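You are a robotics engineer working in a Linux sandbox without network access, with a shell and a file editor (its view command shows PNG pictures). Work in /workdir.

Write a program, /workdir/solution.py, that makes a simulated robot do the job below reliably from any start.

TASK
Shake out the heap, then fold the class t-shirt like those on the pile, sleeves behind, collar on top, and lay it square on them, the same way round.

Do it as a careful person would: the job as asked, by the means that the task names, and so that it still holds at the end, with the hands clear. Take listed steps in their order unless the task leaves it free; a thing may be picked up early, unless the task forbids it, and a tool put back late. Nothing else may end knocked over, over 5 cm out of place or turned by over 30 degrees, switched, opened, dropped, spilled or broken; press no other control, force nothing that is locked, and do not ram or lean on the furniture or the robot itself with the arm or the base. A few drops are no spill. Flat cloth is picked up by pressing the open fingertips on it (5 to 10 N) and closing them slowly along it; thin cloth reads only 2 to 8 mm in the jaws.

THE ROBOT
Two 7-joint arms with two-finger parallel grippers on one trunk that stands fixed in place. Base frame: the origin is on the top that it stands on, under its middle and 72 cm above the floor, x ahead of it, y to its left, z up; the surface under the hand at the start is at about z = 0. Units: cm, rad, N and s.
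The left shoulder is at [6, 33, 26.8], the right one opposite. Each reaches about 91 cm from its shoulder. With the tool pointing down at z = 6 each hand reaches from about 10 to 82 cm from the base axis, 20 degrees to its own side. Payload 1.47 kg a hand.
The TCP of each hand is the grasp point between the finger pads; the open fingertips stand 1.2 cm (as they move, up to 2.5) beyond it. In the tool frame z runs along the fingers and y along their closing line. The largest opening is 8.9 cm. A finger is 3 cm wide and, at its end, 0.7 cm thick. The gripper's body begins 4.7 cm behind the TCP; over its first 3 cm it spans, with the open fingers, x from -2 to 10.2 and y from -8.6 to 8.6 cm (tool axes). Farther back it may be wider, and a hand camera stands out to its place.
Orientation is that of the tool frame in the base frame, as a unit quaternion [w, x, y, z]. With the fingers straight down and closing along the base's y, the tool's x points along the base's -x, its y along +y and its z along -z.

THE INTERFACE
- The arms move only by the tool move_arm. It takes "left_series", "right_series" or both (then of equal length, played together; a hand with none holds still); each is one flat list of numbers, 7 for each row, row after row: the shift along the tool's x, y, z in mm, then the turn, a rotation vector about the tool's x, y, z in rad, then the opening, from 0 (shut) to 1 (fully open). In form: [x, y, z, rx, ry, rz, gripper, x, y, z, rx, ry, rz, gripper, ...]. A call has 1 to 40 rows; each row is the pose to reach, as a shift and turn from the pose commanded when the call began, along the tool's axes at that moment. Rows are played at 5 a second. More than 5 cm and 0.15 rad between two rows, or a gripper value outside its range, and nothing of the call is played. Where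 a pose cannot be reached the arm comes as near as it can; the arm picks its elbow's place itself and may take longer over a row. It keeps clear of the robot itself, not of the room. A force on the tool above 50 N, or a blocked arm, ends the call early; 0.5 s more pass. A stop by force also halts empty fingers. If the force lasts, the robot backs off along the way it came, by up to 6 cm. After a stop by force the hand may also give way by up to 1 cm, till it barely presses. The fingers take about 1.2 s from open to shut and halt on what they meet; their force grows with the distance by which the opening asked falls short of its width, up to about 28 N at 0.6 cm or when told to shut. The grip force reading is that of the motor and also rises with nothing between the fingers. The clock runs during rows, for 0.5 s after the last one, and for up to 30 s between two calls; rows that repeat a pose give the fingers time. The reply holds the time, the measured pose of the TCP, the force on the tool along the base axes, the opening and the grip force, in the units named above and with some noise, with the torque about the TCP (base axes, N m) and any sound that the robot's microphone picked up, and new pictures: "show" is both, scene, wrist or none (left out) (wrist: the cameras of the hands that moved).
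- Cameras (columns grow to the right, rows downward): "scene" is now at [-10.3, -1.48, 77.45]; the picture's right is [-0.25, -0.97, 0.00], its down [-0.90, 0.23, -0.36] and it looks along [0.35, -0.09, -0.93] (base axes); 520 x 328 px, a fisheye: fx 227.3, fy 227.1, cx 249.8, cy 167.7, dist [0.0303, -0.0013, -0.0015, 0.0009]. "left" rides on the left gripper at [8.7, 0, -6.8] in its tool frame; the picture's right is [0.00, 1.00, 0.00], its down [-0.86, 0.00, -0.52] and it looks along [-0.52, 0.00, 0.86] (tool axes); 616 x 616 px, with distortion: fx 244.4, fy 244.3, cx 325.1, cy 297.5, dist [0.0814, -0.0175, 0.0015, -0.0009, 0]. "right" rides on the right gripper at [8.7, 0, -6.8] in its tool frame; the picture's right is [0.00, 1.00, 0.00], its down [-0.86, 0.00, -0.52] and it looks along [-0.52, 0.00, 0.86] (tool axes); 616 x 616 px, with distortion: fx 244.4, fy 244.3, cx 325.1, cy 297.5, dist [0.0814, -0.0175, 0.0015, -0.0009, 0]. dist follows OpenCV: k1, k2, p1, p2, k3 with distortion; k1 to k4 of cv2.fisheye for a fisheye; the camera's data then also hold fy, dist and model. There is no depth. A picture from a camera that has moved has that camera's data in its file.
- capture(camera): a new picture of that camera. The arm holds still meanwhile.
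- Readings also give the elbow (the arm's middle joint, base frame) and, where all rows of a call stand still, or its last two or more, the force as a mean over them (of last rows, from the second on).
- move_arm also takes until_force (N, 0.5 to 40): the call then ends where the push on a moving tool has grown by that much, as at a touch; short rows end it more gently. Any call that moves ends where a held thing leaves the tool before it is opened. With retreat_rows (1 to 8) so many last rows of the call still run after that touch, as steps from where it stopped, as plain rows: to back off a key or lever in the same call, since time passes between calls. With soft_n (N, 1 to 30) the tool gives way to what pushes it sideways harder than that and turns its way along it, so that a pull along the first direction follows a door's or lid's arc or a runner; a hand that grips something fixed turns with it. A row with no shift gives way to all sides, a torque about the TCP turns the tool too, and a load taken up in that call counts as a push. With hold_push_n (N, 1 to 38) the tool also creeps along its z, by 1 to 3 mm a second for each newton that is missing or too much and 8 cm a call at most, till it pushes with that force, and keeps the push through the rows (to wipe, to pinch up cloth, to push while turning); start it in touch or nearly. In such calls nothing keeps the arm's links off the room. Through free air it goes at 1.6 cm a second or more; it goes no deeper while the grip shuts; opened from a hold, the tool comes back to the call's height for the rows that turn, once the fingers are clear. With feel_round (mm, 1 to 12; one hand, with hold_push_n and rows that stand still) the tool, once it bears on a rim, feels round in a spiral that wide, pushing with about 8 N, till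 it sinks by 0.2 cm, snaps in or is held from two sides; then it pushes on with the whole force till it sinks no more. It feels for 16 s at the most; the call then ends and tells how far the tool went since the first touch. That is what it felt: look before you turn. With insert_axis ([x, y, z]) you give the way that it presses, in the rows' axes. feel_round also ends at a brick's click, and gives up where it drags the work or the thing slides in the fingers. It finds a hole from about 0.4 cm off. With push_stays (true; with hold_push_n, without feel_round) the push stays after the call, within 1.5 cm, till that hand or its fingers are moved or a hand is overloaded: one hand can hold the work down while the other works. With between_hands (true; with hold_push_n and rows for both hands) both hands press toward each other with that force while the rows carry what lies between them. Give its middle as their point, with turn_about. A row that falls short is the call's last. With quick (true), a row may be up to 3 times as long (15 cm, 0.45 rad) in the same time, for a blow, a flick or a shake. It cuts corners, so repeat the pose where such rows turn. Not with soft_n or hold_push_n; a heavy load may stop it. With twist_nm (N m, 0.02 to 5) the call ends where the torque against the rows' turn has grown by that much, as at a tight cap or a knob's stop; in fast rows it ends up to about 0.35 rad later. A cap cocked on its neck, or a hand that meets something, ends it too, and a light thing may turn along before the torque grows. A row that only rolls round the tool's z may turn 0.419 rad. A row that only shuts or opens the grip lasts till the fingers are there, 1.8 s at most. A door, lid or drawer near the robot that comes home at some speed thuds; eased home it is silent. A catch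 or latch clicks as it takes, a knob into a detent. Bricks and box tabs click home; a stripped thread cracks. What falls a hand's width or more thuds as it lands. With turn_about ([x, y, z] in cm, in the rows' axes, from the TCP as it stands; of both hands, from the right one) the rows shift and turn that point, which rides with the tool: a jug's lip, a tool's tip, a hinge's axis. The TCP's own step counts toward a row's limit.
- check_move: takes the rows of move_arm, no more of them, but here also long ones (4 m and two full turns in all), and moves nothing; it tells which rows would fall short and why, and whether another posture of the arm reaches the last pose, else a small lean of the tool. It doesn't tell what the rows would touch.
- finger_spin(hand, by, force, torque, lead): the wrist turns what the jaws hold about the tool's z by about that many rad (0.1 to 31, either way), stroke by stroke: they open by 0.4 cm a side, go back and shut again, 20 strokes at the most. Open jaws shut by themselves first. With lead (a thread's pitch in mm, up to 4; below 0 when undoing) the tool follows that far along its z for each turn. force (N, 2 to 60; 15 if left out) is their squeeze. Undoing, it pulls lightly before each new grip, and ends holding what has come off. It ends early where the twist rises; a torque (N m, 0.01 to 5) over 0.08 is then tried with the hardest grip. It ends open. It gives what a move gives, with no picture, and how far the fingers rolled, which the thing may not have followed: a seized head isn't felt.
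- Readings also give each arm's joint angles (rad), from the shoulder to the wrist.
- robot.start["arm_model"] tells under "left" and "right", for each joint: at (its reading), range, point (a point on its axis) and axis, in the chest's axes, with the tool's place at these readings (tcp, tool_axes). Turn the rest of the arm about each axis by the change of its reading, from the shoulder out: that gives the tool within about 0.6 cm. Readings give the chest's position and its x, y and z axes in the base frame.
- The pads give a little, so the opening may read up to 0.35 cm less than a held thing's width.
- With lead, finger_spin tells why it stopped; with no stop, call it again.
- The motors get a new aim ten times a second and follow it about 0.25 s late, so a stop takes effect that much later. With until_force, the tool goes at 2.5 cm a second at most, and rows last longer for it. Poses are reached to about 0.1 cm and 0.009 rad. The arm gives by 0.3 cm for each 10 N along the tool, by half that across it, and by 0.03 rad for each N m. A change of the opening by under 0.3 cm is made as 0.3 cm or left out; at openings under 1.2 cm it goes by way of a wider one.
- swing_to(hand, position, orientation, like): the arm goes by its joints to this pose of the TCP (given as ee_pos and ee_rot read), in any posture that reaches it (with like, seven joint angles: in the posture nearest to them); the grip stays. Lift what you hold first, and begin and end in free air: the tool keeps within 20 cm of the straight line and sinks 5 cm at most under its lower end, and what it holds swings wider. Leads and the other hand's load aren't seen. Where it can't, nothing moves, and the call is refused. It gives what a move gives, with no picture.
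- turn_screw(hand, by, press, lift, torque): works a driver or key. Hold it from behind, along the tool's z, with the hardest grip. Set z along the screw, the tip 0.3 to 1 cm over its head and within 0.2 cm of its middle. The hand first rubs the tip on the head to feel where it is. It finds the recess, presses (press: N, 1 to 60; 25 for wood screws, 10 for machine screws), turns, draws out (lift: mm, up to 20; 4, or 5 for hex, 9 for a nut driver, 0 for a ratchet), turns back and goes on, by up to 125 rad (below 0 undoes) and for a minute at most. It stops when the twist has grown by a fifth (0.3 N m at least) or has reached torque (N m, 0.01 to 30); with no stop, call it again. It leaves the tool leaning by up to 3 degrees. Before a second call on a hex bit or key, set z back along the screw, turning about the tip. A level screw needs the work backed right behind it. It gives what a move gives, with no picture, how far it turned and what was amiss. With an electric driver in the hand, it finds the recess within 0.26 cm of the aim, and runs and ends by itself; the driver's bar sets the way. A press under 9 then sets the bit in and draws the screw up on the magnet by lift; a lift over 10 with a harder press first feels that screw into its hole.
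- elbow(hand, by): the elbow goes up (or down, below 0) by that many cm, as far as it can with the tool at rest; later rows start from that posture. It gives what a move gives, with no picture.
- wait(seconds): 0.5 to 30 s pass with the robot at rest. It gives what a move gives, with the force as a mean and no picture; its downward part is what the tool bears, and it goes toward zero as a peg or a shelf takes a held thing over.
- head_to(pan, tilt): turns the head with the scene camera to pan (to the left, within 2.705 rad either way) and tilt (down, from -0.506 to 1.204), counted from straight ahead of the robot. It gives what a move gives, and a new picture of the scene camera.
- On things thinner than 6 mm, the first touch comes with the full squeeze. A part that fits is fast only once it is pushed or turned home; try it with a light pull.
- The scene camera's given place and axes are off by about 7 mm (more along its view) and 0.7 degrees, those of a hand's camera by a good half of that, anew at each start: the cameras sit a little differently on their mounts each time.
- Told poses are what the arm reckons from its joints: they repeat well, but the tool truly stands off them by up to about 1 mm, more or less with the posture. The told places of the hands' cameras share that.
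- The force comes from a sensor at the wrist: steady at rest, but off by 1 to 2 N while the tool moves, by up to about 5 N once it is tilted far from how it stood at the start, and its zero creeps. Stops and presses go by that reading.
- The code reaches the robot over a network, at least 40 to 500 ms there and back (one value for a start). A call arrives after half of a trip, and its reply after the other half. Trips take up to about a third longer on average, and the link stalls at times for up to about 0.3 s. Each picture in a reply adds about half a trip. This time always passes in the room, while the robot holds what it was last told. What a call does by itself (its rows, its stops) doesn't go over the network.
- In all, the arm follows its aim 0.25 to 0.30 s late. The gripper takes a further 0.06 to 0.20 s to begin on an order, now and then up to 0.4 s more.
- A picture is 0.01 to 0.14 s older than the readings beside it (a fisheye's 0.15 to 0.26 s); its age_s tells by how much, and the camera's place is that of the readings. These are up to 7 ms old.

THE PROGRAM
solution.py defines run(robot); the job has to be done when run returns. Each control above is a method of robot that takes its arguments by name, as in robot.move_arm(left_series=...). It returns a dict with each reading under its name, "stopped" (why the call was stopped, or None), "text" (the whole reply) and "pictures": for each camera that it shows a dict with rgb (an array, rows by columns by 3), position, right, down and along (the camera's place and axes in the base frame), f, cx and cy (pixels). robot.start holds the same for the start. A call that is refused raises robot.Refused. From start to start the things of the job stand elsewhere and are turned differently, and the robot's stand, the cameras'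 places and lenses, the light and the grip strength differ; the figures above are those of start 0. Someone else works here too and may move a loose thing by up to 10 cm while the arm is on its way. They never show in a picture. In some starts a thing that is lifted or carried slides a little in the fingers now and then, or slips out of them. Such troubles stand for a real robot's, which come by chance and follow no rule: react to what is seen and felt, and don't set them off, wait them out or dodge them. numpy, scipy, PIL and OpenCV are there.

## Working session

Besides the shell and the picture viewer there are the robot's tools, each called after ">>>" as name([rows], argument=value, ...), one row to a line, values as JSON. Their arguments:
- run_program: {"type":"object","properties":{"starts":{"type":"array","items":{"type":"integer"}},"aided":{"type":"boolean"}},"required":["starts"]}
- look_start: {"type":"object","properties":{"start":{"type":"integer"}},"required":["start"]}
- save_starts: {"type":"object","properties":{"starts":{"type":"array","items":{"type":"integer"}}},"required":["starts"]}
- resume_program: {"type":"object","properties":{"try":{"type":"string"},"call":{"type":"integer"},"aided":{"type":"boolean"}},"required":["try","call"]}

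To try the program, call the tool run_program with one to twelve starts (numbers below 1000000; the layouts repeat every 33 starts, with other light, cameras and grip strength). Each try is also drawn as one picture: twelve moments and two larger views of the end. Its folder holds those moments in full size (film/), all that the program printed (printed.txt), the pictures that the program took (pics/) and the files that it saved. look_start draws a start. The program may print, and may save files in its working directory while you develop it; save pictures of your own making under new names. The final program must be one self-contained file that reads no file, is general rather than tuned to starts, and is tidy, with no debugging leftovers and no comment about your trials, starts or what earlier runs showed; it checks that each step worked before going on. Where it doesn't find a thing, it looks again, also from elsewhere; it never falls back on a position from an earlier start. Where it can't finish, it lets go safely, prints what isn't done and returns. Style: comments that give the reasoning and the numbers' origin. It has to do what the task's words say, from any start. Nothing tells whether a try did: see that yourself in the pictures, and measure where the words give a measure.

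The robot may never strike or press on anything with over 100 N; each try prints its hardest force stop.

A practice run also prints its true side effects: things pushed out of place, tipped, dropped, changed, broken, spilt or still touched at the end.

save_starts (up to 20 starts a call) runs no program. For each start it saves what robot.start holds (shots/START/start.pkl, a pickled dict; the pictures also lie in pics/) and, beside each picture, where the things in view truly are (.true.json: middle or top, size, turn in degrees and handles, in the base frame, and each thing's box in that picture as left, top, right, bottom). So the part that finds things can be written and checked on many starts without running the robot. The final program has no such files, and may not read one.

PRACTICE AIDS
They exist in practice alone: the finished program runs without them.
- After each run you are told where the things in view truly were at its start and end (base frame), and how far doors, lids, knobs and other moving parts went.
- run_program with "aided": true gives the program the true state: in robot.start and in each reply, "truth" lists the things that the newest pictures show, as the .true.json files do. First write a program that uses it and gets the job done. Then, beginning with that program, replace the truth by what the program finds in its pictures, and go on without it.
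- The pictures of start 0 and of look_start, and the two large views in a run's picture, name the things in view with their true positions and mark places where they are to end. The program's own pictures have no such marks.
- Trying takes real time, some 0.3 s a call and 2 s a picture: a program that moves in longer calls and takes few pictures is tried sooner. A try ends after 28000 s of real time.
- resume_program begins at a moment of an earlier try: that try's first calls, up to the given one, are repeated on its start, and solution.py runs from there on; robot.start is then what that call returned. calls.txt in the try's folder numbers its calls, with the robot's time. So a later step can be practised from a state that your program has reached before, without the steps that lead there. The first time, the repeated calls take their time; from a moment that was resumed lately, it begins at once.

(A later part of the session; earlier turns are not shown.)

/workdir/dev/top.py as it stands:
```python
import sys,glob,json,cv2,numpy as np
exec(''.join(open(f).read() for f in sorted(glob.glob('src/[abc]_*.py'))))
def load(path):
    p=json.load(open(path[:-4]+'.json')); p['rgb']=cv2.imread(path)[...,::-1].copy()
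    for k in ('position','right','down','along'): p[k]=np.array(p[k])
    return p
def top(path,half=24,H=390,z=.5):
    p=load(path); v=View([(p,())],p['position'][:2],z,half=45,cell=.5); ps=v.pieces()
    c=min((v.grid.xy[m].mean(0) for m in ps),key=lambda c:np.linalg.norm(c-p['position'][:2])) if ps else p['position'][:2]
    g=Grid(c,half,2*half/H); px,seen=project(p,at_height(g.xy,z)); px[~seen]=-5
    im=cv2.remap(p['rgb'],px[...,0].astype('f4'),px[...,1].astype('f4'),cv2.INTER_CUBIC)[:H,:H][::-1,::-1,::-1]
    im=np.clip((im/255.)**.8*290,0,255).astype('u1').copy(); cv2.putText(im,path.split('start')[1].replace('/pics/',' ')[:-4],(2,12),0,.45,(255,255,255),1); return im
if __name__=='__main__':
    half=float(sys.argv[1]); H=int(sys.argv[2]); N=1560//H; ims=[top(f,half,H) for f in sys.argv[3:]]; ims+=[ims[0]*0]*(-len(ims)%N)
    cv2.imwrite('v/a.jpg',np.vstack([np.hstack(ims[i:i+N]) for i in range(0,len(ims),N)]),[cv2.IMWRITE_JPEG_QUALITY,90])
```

View /workdir/start0/pics/000_scene.png

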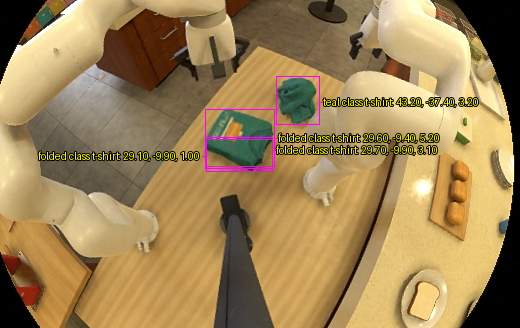

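View /workdir/v/a.jpg

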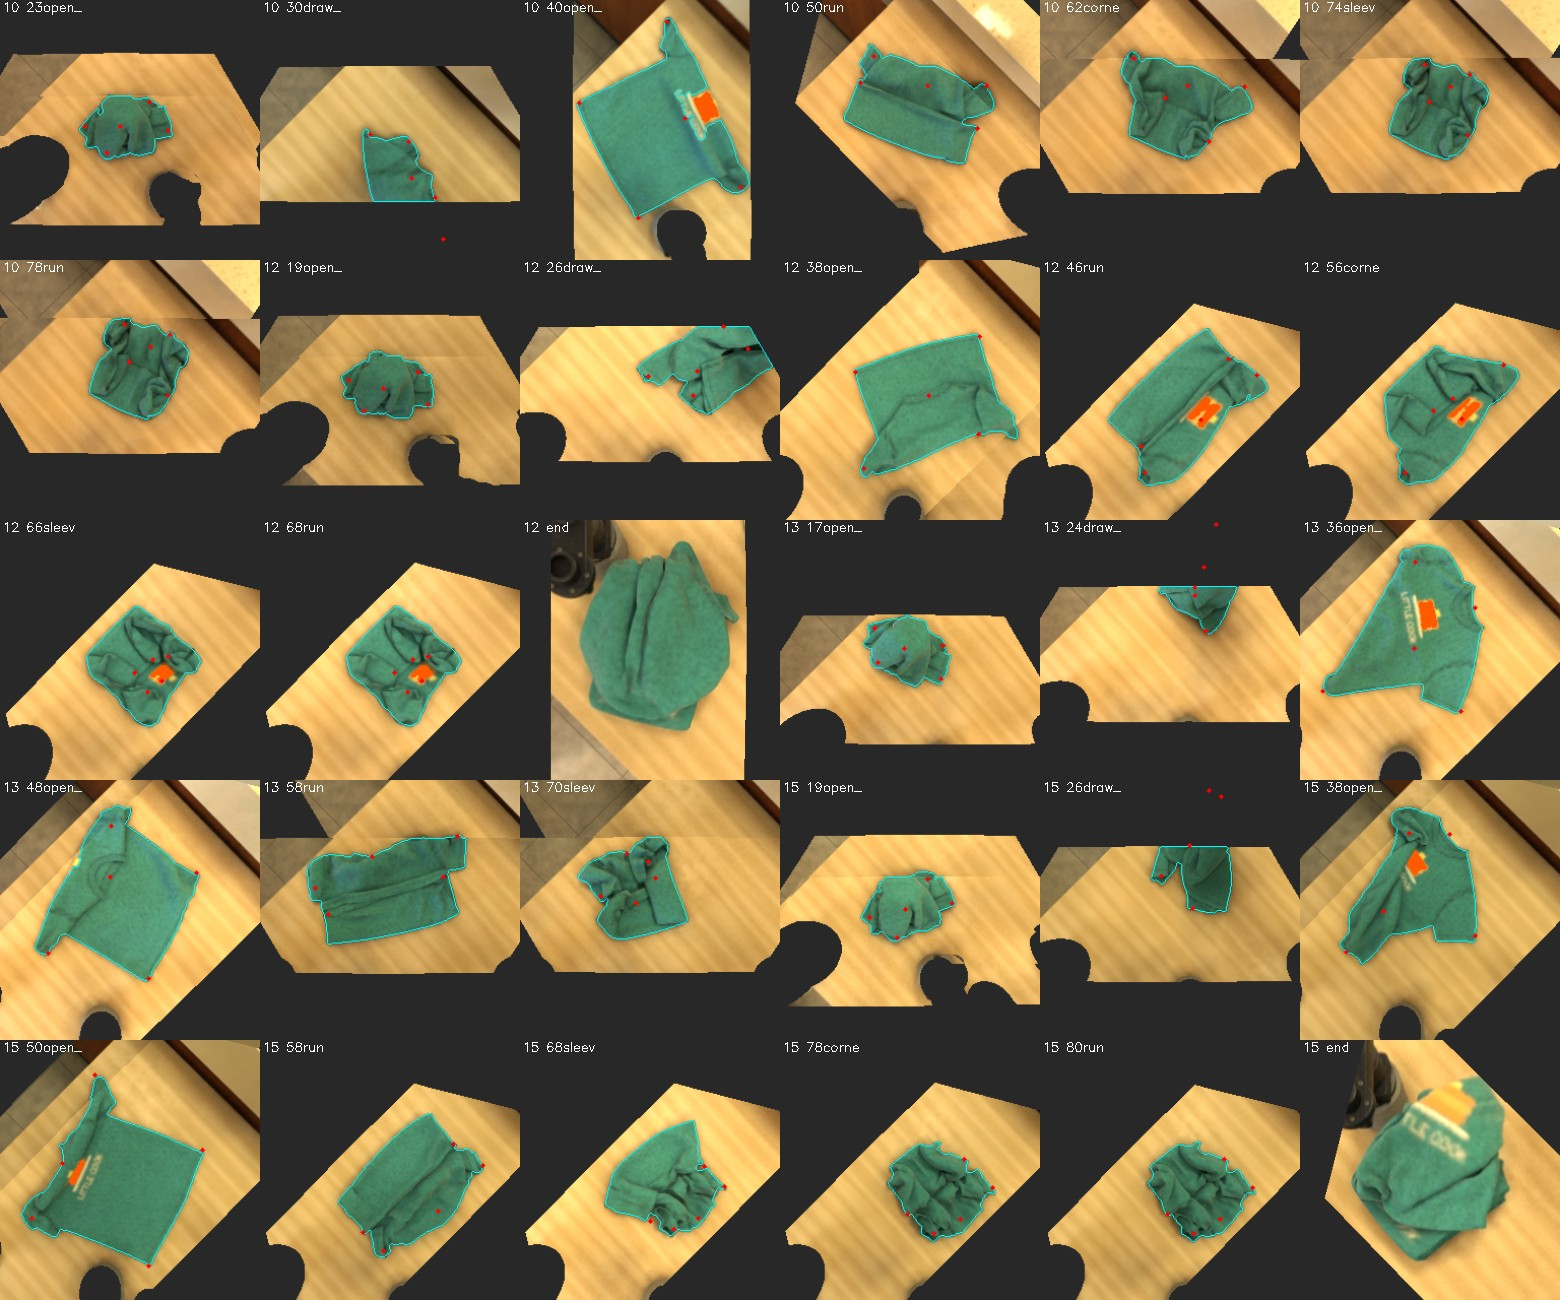

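```bash
cd /workdir && cut -c1-230 runs/009_start12/log.txt | sed -e 's/ q[-0-9.,]*//g' | head -100
```

```text
1 [4 t=3.7] survey<run L 29.5,37.8,45.9 w3.04 F0 R 29.5,-37.8,46.0 w2.94 F0  
2 [6 t=5.0] survey<run L 29.5,37.8,46.0 w3.04 F-0 R 29.6,-37.8,46.0 w2.94 F-0  
3 [7 t=5.9] survey<run L 29.5,37.8,46.0 w3.04 F-0 R 29.6,-37.8,46.0 w2.94 F-0  
4 [11 t=8.0] look_round<survey L 29.5,37.8,46.0 w3.04 F-0 R 29.6,-37.8,46.0 w2.94 F-0  
5 [15 t=10.6] look_round<survey L 29.5,37.8,46.0 w3.04 F-0 R 29.6,-37.8,46.0 w2.94 F-0  
6 [20 t=13.3] look_round<survey L 29.5,37.8,46.0 w3.04 F-0 R 29.6,-37.8,46.0 w2.94 F-0  
7 [24 t=16.3] travel<_travelled L 13.8,9.4,38.9 w3.04 F-0 R 29.5,-37.7,46.0 w2.94 F0  
9 [27 t=17.8] travel<_travelled L 14.0,0.4,39.0 w3.04 F-0 R 29.5,-37.7,46.0 w2.94 F-0  
11 [41 t=25.5] travel<_travelled L 29.6,37.8,46.2 w3.04 F-0 R -19.9,-13.6,28.7 w2.94 F-0  
   room measure_pile 1.9
13 [45 t=27.0] travel<_travelled L 29.6,37.8,46.2 w3.04 F-0 R -19.8,-22.4,29.0 w2.94 F-0  
pile -18.8,-10.7 -14.0 21.8,18.1,5.2 variant 0 [{'name': 'folded class t-shirt', 'centre': [-19.3, -11.4, 1.0], 'size': [18.9, 22.9, 2.1], 'yaw': -106.0, 'tilt': 0, 'foot_top_z': [-0.2, 2.2]}]
final 1 23.7,-2.9 45.0 5.0
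final -1 36.8,3.9 -165.0 5.0
zone [30. -2.] spread 40.7,3.4 -155.7 -1 draw [('22.6,11.6', '167.9'), ('19.9,3.1', '-65.7')]
15 [67 t=37.7] run<run L 29.6,37.8,46.2 w3.04 F-0 R -19.9,-22.4,29.0 w2.94 F-0  
16 [71 t=41.3] travel<_travelled L 29.6,37.8,46.2 w3.04 F-0 R 6.9,9.4,26.1 w2.94 F0  
18 [75 t=43.1] travel<_travelled L 29.6,37.8,46.2 w3.04 F-0 R 17.1,10.5,26.0 w2.94 F0  
   truth look own [[11.7, 15.9, 0.1], [17.2, 11.1, 0.1], [13.4, 0.1, 0.1], [19.4, 19.6, 0.1]] neck [21.3, 2.6, 0.5] open 0.21 top 11.1
20 [91 t=45.9] travel<_travelled L 29.6,37.8,46.2 w3.04 F-0 R 19.1,18.7,3.4 w3.97 F5  
21 [137 t=49.9] pinch<take_corner L 29.6,37.8,46.2 w3.04 F-0 R 19.1,18.7,2.9 w0.37 F6  
   room draw_out 1.8
22 [175 t=53.4] travel<_travelled L 29.6,37.8,46.2 w3.04 F-0 R 19.1,4.7,51.6 w0.37 F-0  
23 [214 t=56.8] shake<draw_out L 29.6,37.7,46.2 w3.04 F-0 R 19.0,4.8,51.6 w0.37 F-0  
24 [245 t=60.1] move<draw_out L 29.6,37.8,46.1 w3.04 F-0 R 32.1,-24.2,14.9 w0.37 F0  
25 [269 t=62.9] travel<_travelled L 16.4,4.0,26.1 w3.04 F-0 R 32.1,-24.2,15.0 w0.37 F0  
   truth look own [[24.1, -7.6, 3.9], [18.2, -6.6, 0.2], [22.9, 4.4, 0.1], [29.7, -20.1, 6.8]] neck [35.0, -14.1, 0.2] open 0.32 top 13.6
   room take_corner 1.9
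27 [293 t=65.3] travel<_travelled L 24.4,5.0,3.2 w3.04 F-0 R 32.1,-24.2,15.0 w0.37 F0  
28 [324 t=68.6] pinch<take_corner L 24.5,4.8,2.8 w0.25 F8 R 32.1,-24.2,15.0 w0.37 F0  
29 [352 t=71.7] move<spread L 32.6,16.1,42.8 w0.25 F-0 R 45.0,-11.2,43.1 w0.37 F-0  
30 [382 t=74.8] move<spread L 30.6,20.8,43.1 w0.25 F-1 R 47.0,-15.5,43.0 w0.37 F-0 stopped in row 2 (right hand): the force on the tool changed by as much as was asked;
31 [391 t=75.7] move<spread L 31.3,19.5,42.9 w0.25 F-1 R 46.5,-14.3,43.0 w0.37 F-1  
32 [420 t=78.0] shake<spread L 31.3,19.5,43.0 w0.25 F-0 R 46.5,-14.3,43.0 w0.37 F-0  
33 [473 t=82.8] move<spread L 10.4,10.0,8.0 w0.25 F-0 R 25.4,-23.6,8.0 w0.37 F0  
34 [491 t=84.8] move<let_go L 10.4,10.1,17.1 w2.94 F-0 R 25.5,-23.8,17.0 w2.94 F-0  
35 [497 t=88.7] travel<_travelled L 29.4,37.6,46.0 w2.94 F-0 R 28.1,-3.4,36.0 w2.94 F-0  
37 [502 t=91.5] travel<_travelled L 29.5,37.6,46.0 w2.94 F-0 R 18.6,-18.1,26.0 w2.94 F0  
   truth look own [[43.3, -18.3, 0.2], [34.5, 12.0, 1.1], [10.9, 10.2, 0.2], [19.3, -18.1, 2.6]] neck [28.7, -5.8, 0.6] open 0.58 top 3.9
39 [513 t=95.5] travel<_travelled L 33.9,9.8,3.0 w2.94 F-0 R 41.5,-16.3,3.1 w2.94 F0  
40 [593 t=103.0] pinch<lay_by_hem L 34.0,9.6,2.7 w0.28 F7 R 41.6,-16.2,2.8 w0.78 F7  
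41 [627 t=106.6] move<lay_by_hem L 15.5,8.2,46.7 w0.28 F-0 R 34.5,-11.1,46.5 w0.4 F-0  
42 [649 t=109.1] shake<lay_by_hem L 15.5,8.1,46.7 w0.28 F-0 R 34.5,-11.1,46.6 w0.37 F-0  
43 [683 t=112.7] move<lay_by_hem L 19.2,11.7,3.5 w0.28 F0 R 38.1,-7.5,3.6 w0.37 F2  
44 [697 t=114.6] move<let_go L 19.3,11.6,12.5 w2.94 F0 R 38.2,-7.4,12.5 w2.94 F0  
45 [704 t=117.7] travel<_travelled L 23.5,3.8,26.0 w2.94 F0 R 29.6,-37.7,46.2 w2.94 F-0  
   truth look own [[40.1, -8.5, 2.3], [18.6, 13.1, 2.4], [12.3, 12.0, 0.1], [36.1, -15.3, 0.2]] neck [25.2, -1.6, 0.7] open 0.49 top 4.1
laid 17.2,-0.5 -2.4 width 32.4 top 22.1 span -20.7,18.3 area 750.6875
47 [714 t=120.6] travel<_travelled L 44.6,-3.2,3.1 w2.94 F1 R 29.6,-37.6,46.2 w2.94 F-0  
48 [736 t=123.4] pinch<fold_over L 44.6,-3.3,2.9 w0.4 F6 R 29.6,-37.6,46.2 w2.94 F0  
49 [751 t=125.5] move<fold_over L 37.4,4.6,3.6 w0.4 F5 R 29.6,-37.6,46.2 w2.94 F0  
50 [770 t=128.3] move<let_go L 37.3,4.8,12.2 w3.01 F-0 R 29.6,-37.6,46.2 w2.94 F0  
51 [776 t=130.3] travel<_travelled L 24.8,18.3,3.1 w2.94 F0 R 29.6,-37.6,46.2 w2.94 F0  
52 [800 t=133.6] pinch<fold_over L 25.0,18.2,2.9 w0.19 F8 R 29.6,-37.6,46.2 w2.94 F0  
53 [815 t=135.7] move<fold_over L 32.0,10.5,3.2 w0.19 F2 R 29.6,-37.6,46.2 w2.94 F0  
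54 [827 t=137.5] move<let_go L 32.0,10.6,12.1 w3.01 F0 R 29.6,-37.6,46.2 w2.94 F0  
55 [828 t=139.2] travel<_travelled L 23.6,3.8,26.0 w3.01 F-0 R 29.6,-37.6,46.2 w2.94 F0  
   truth look own [[30.4, 0.4, 1.2], [27.4, 5.2, 0.9], [12.3, 12.0, 0.1], [38.8, -12.1, 0.1]] neck [25.5, -1.8, 0.7] open 0.43 top 4.1
57 [837 t=141.9] travel<_travelled L 37.5,-12.4,3.2 w3.01 F1 R 29.6,-37.6,46.2 w2.94 F0  
58 [886 t=149.4] pinch<fold_over L 37.5,-12.4,3.1 w0.78 F7 R 29.6,-37.6,46.2 w2.94 F0  
59 [900 t=151.6] move<fold_over L 28.8,-3.1,3.8 w0.43 F11 R 29.6,-37.6,46.2 w2.94 F0  
60 [920 t=155.1] move<let_go L 28.7,-2.8,12.2 w3.04 F-0 R 29.6,-37.6,46.2 w2.94 F0  
61 [928 t=157.3] travel<_travelled L 13.4,12.8,3.3 w3.04 F0 R 29.6,-37.7,46.2 w2.94 F0  
62 [946 t=160.4] pinch<fold_over L 13.5,12.6,2.8 w0.25 F7 R 29.6,-37.6,46.2 w2.94 F0  
63 [961 t=163.1] move<fold_over L 24.6,0.5,3.2 w0.25 F4 R 29.6,-37.6,46.2 w2.94 F0  
64 [975 t=165.8] move<let_go L 24.5,0.7,12.1 w3.04 F0 R 29.6,-37.6,46.2 w2.94 F0  
65 [978 t=167.3] travel<_travelled L 23.5,3.8,26.1 w3.04 F-0 R 29.6,-37.6,46.2 w2.94 F0  
   truth look own [[30.2, 0.3, 1.1], [27.0, 4.8, 0.9], [22.3, 1.6, 2.3], [30.9, -3.5, 4.1]] neck [25.0, -2.0, 0.3] open 0.3 top 6.1
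67 [981 t=168.7] travel<_travelled L 23.5,3.9,26.0 w3.04 F-0 R 29.6,-37.6,46.2 w2.94 F0  
   truth look own [[30.2, 0.3, 1.1], [27.0, 4.8, 0.9], [22.3, 1.6, 2.3], [30.9, -3.5, 4.1]] neck [25.0, -2.0, 0.3] open 0.3 top 6.1
packet 24.2,22.1
   room carry 1.7
69 [988 t=173.2] travel<_travelled L 29.5,37.9,45.9 w3.01 F0 R 36.8,9.1,3.0 w3.01 F1  
70 [1033 t=180.5] pinch<carry L 29.5,37.9,45.9 w3.01 F0 R 36.8,9.2,2.9 w0.81 F6  
71 [1048 t=183.1] move<carry L 29.5,37.9,45.9 w3.04 F0 R 22.9,-3.4,37.9 w0.4 F-0  
72 [1072 t=188.8] travel<_travelled L 29.5,37.9,45.9 w3.04 F0 R -8.2,-13.4,35.4 w0.37 F-0  
73 [1084 t=191.6] carry<run L 29.5,37.9,45.9 w3.04 F0 R -8.2,-13.4,35.3 w0.37 F-0  
74 [1108 t=195.1] move<carry L 29.6,37.9,45.9 w3.04 F0 R -27.8,-8.6,9.3 w0.4 F8  
75 [1122 t=197.7] move<let_go L 29.5,37.9,45.9 w3.04 F0 R -27.8,-8.5,18.1 w3.01 F0  
76 [1125 t=199.9] travel<_travelled L 29.5,37.9,45.9 w3.04 F0 R -18.8,-7.8,29.0 w3.01 F0  
[{'name': 'teal class t-shirt', 'centre': [-14.9, -11.4, 7.1], 'corners': [[-16.0, 0.1, 7.2], [-28.1, -7.5, 8.1], [-21.1, -22.5, 6.1], [-1.7, -16.5, 5.2]], 'top_z': 11.1, 'own_corners': [[-13.5, -14.8, 7.7], [-15.3, -8.8, 6.8], [-
```

```bash
cd /workdir && python3 dev/top.py 17 520 runs/009_start12/pics/014_right.png runs/009_start12/pics/016_right.png runs/009_start12/pics/046_right.png && python3 - <<'E'
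import cv2,numpy as np
a=cv2.imread('v/a.jpg'); b=[cv2.resize(cv2.imread(f)[0:330,100:560],(520,373),interpolation=cv2.INTER_CUBIC) for f in ['runs/009_start12/pics/014_right.png','runs/009_start12/pics/016_right.png']]
c=cv2.resize(cv2.imread('start0/pics/000_scene.png')[90:190,170:310],(520,373),interpolation=cv2.INTER_CUBIC)
cv2.imwrite('v/a.jpg',np.vstack([a,np.hstack(b+[c])]))
E
tail -3 runs/009_start12/log.txt | cut -c1-900; cat runs/009_start12/printed.txt | head -30
```

```text
75 [1122 t=197.7] move<let_go L 29.5,37.9,45.9 w3.04 F0 q0.5,-0.7,-0.3,1.9,-0.2,1.9,0.3 R -27.8,-8.5,18.1 w3.01 F0 q0.9,0.7,1.8,2.3,-0.7,1.2,-1.4  
76 [1125 t=199.9] travel<_travelled L 29.5,37.9,45.9 w3.04 F0 q0.5,-0.7,-0.3,1.9,-0.2,1.9,0.3 R -18.8,-7.8,29.0 w3.01 F0 q0.2,0.6,2.4,2.2,-0.4,1.4,-1.9  
[{'name': 'teal class t-shirt', 'centre': [-14.9, -11.4, 7.1], 'corners': [[-16.0, 0.1, 7.2], [-28.1, -7.5, 8.1], [-21.1, -22.5, 6.1], [-1.7, -16.5, 5.2]], 'top_z': 11.1, 'own_corners': [[-13.5, -14.8, 7.7], [-15.3, -8.8, 6.8], [-13.5, -4.6, 7.3], [-10.6, -19.9, 0.5]], 'lies_open': 0.32, 'neck': [-3.7, -10.8, 2.5]}, {'name': 'folded class t-shirt', 'centre': [-19.3, -10.6, 5.2], 'size': [18.9, 22.9, 2.1], 'yaw': -105.0, 'tilt': 0, 'foot_top_z': [4.2, 6.2]}, {'name': 'folded class t-shirt', 'centre': [-19.6, -10.9, 3.1], 'size': [18.9, 22.9, 2.1], 'yaw': -104.0, 'tilt': 0, 'foot_top_z': [1.8, 4.3]}]
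```

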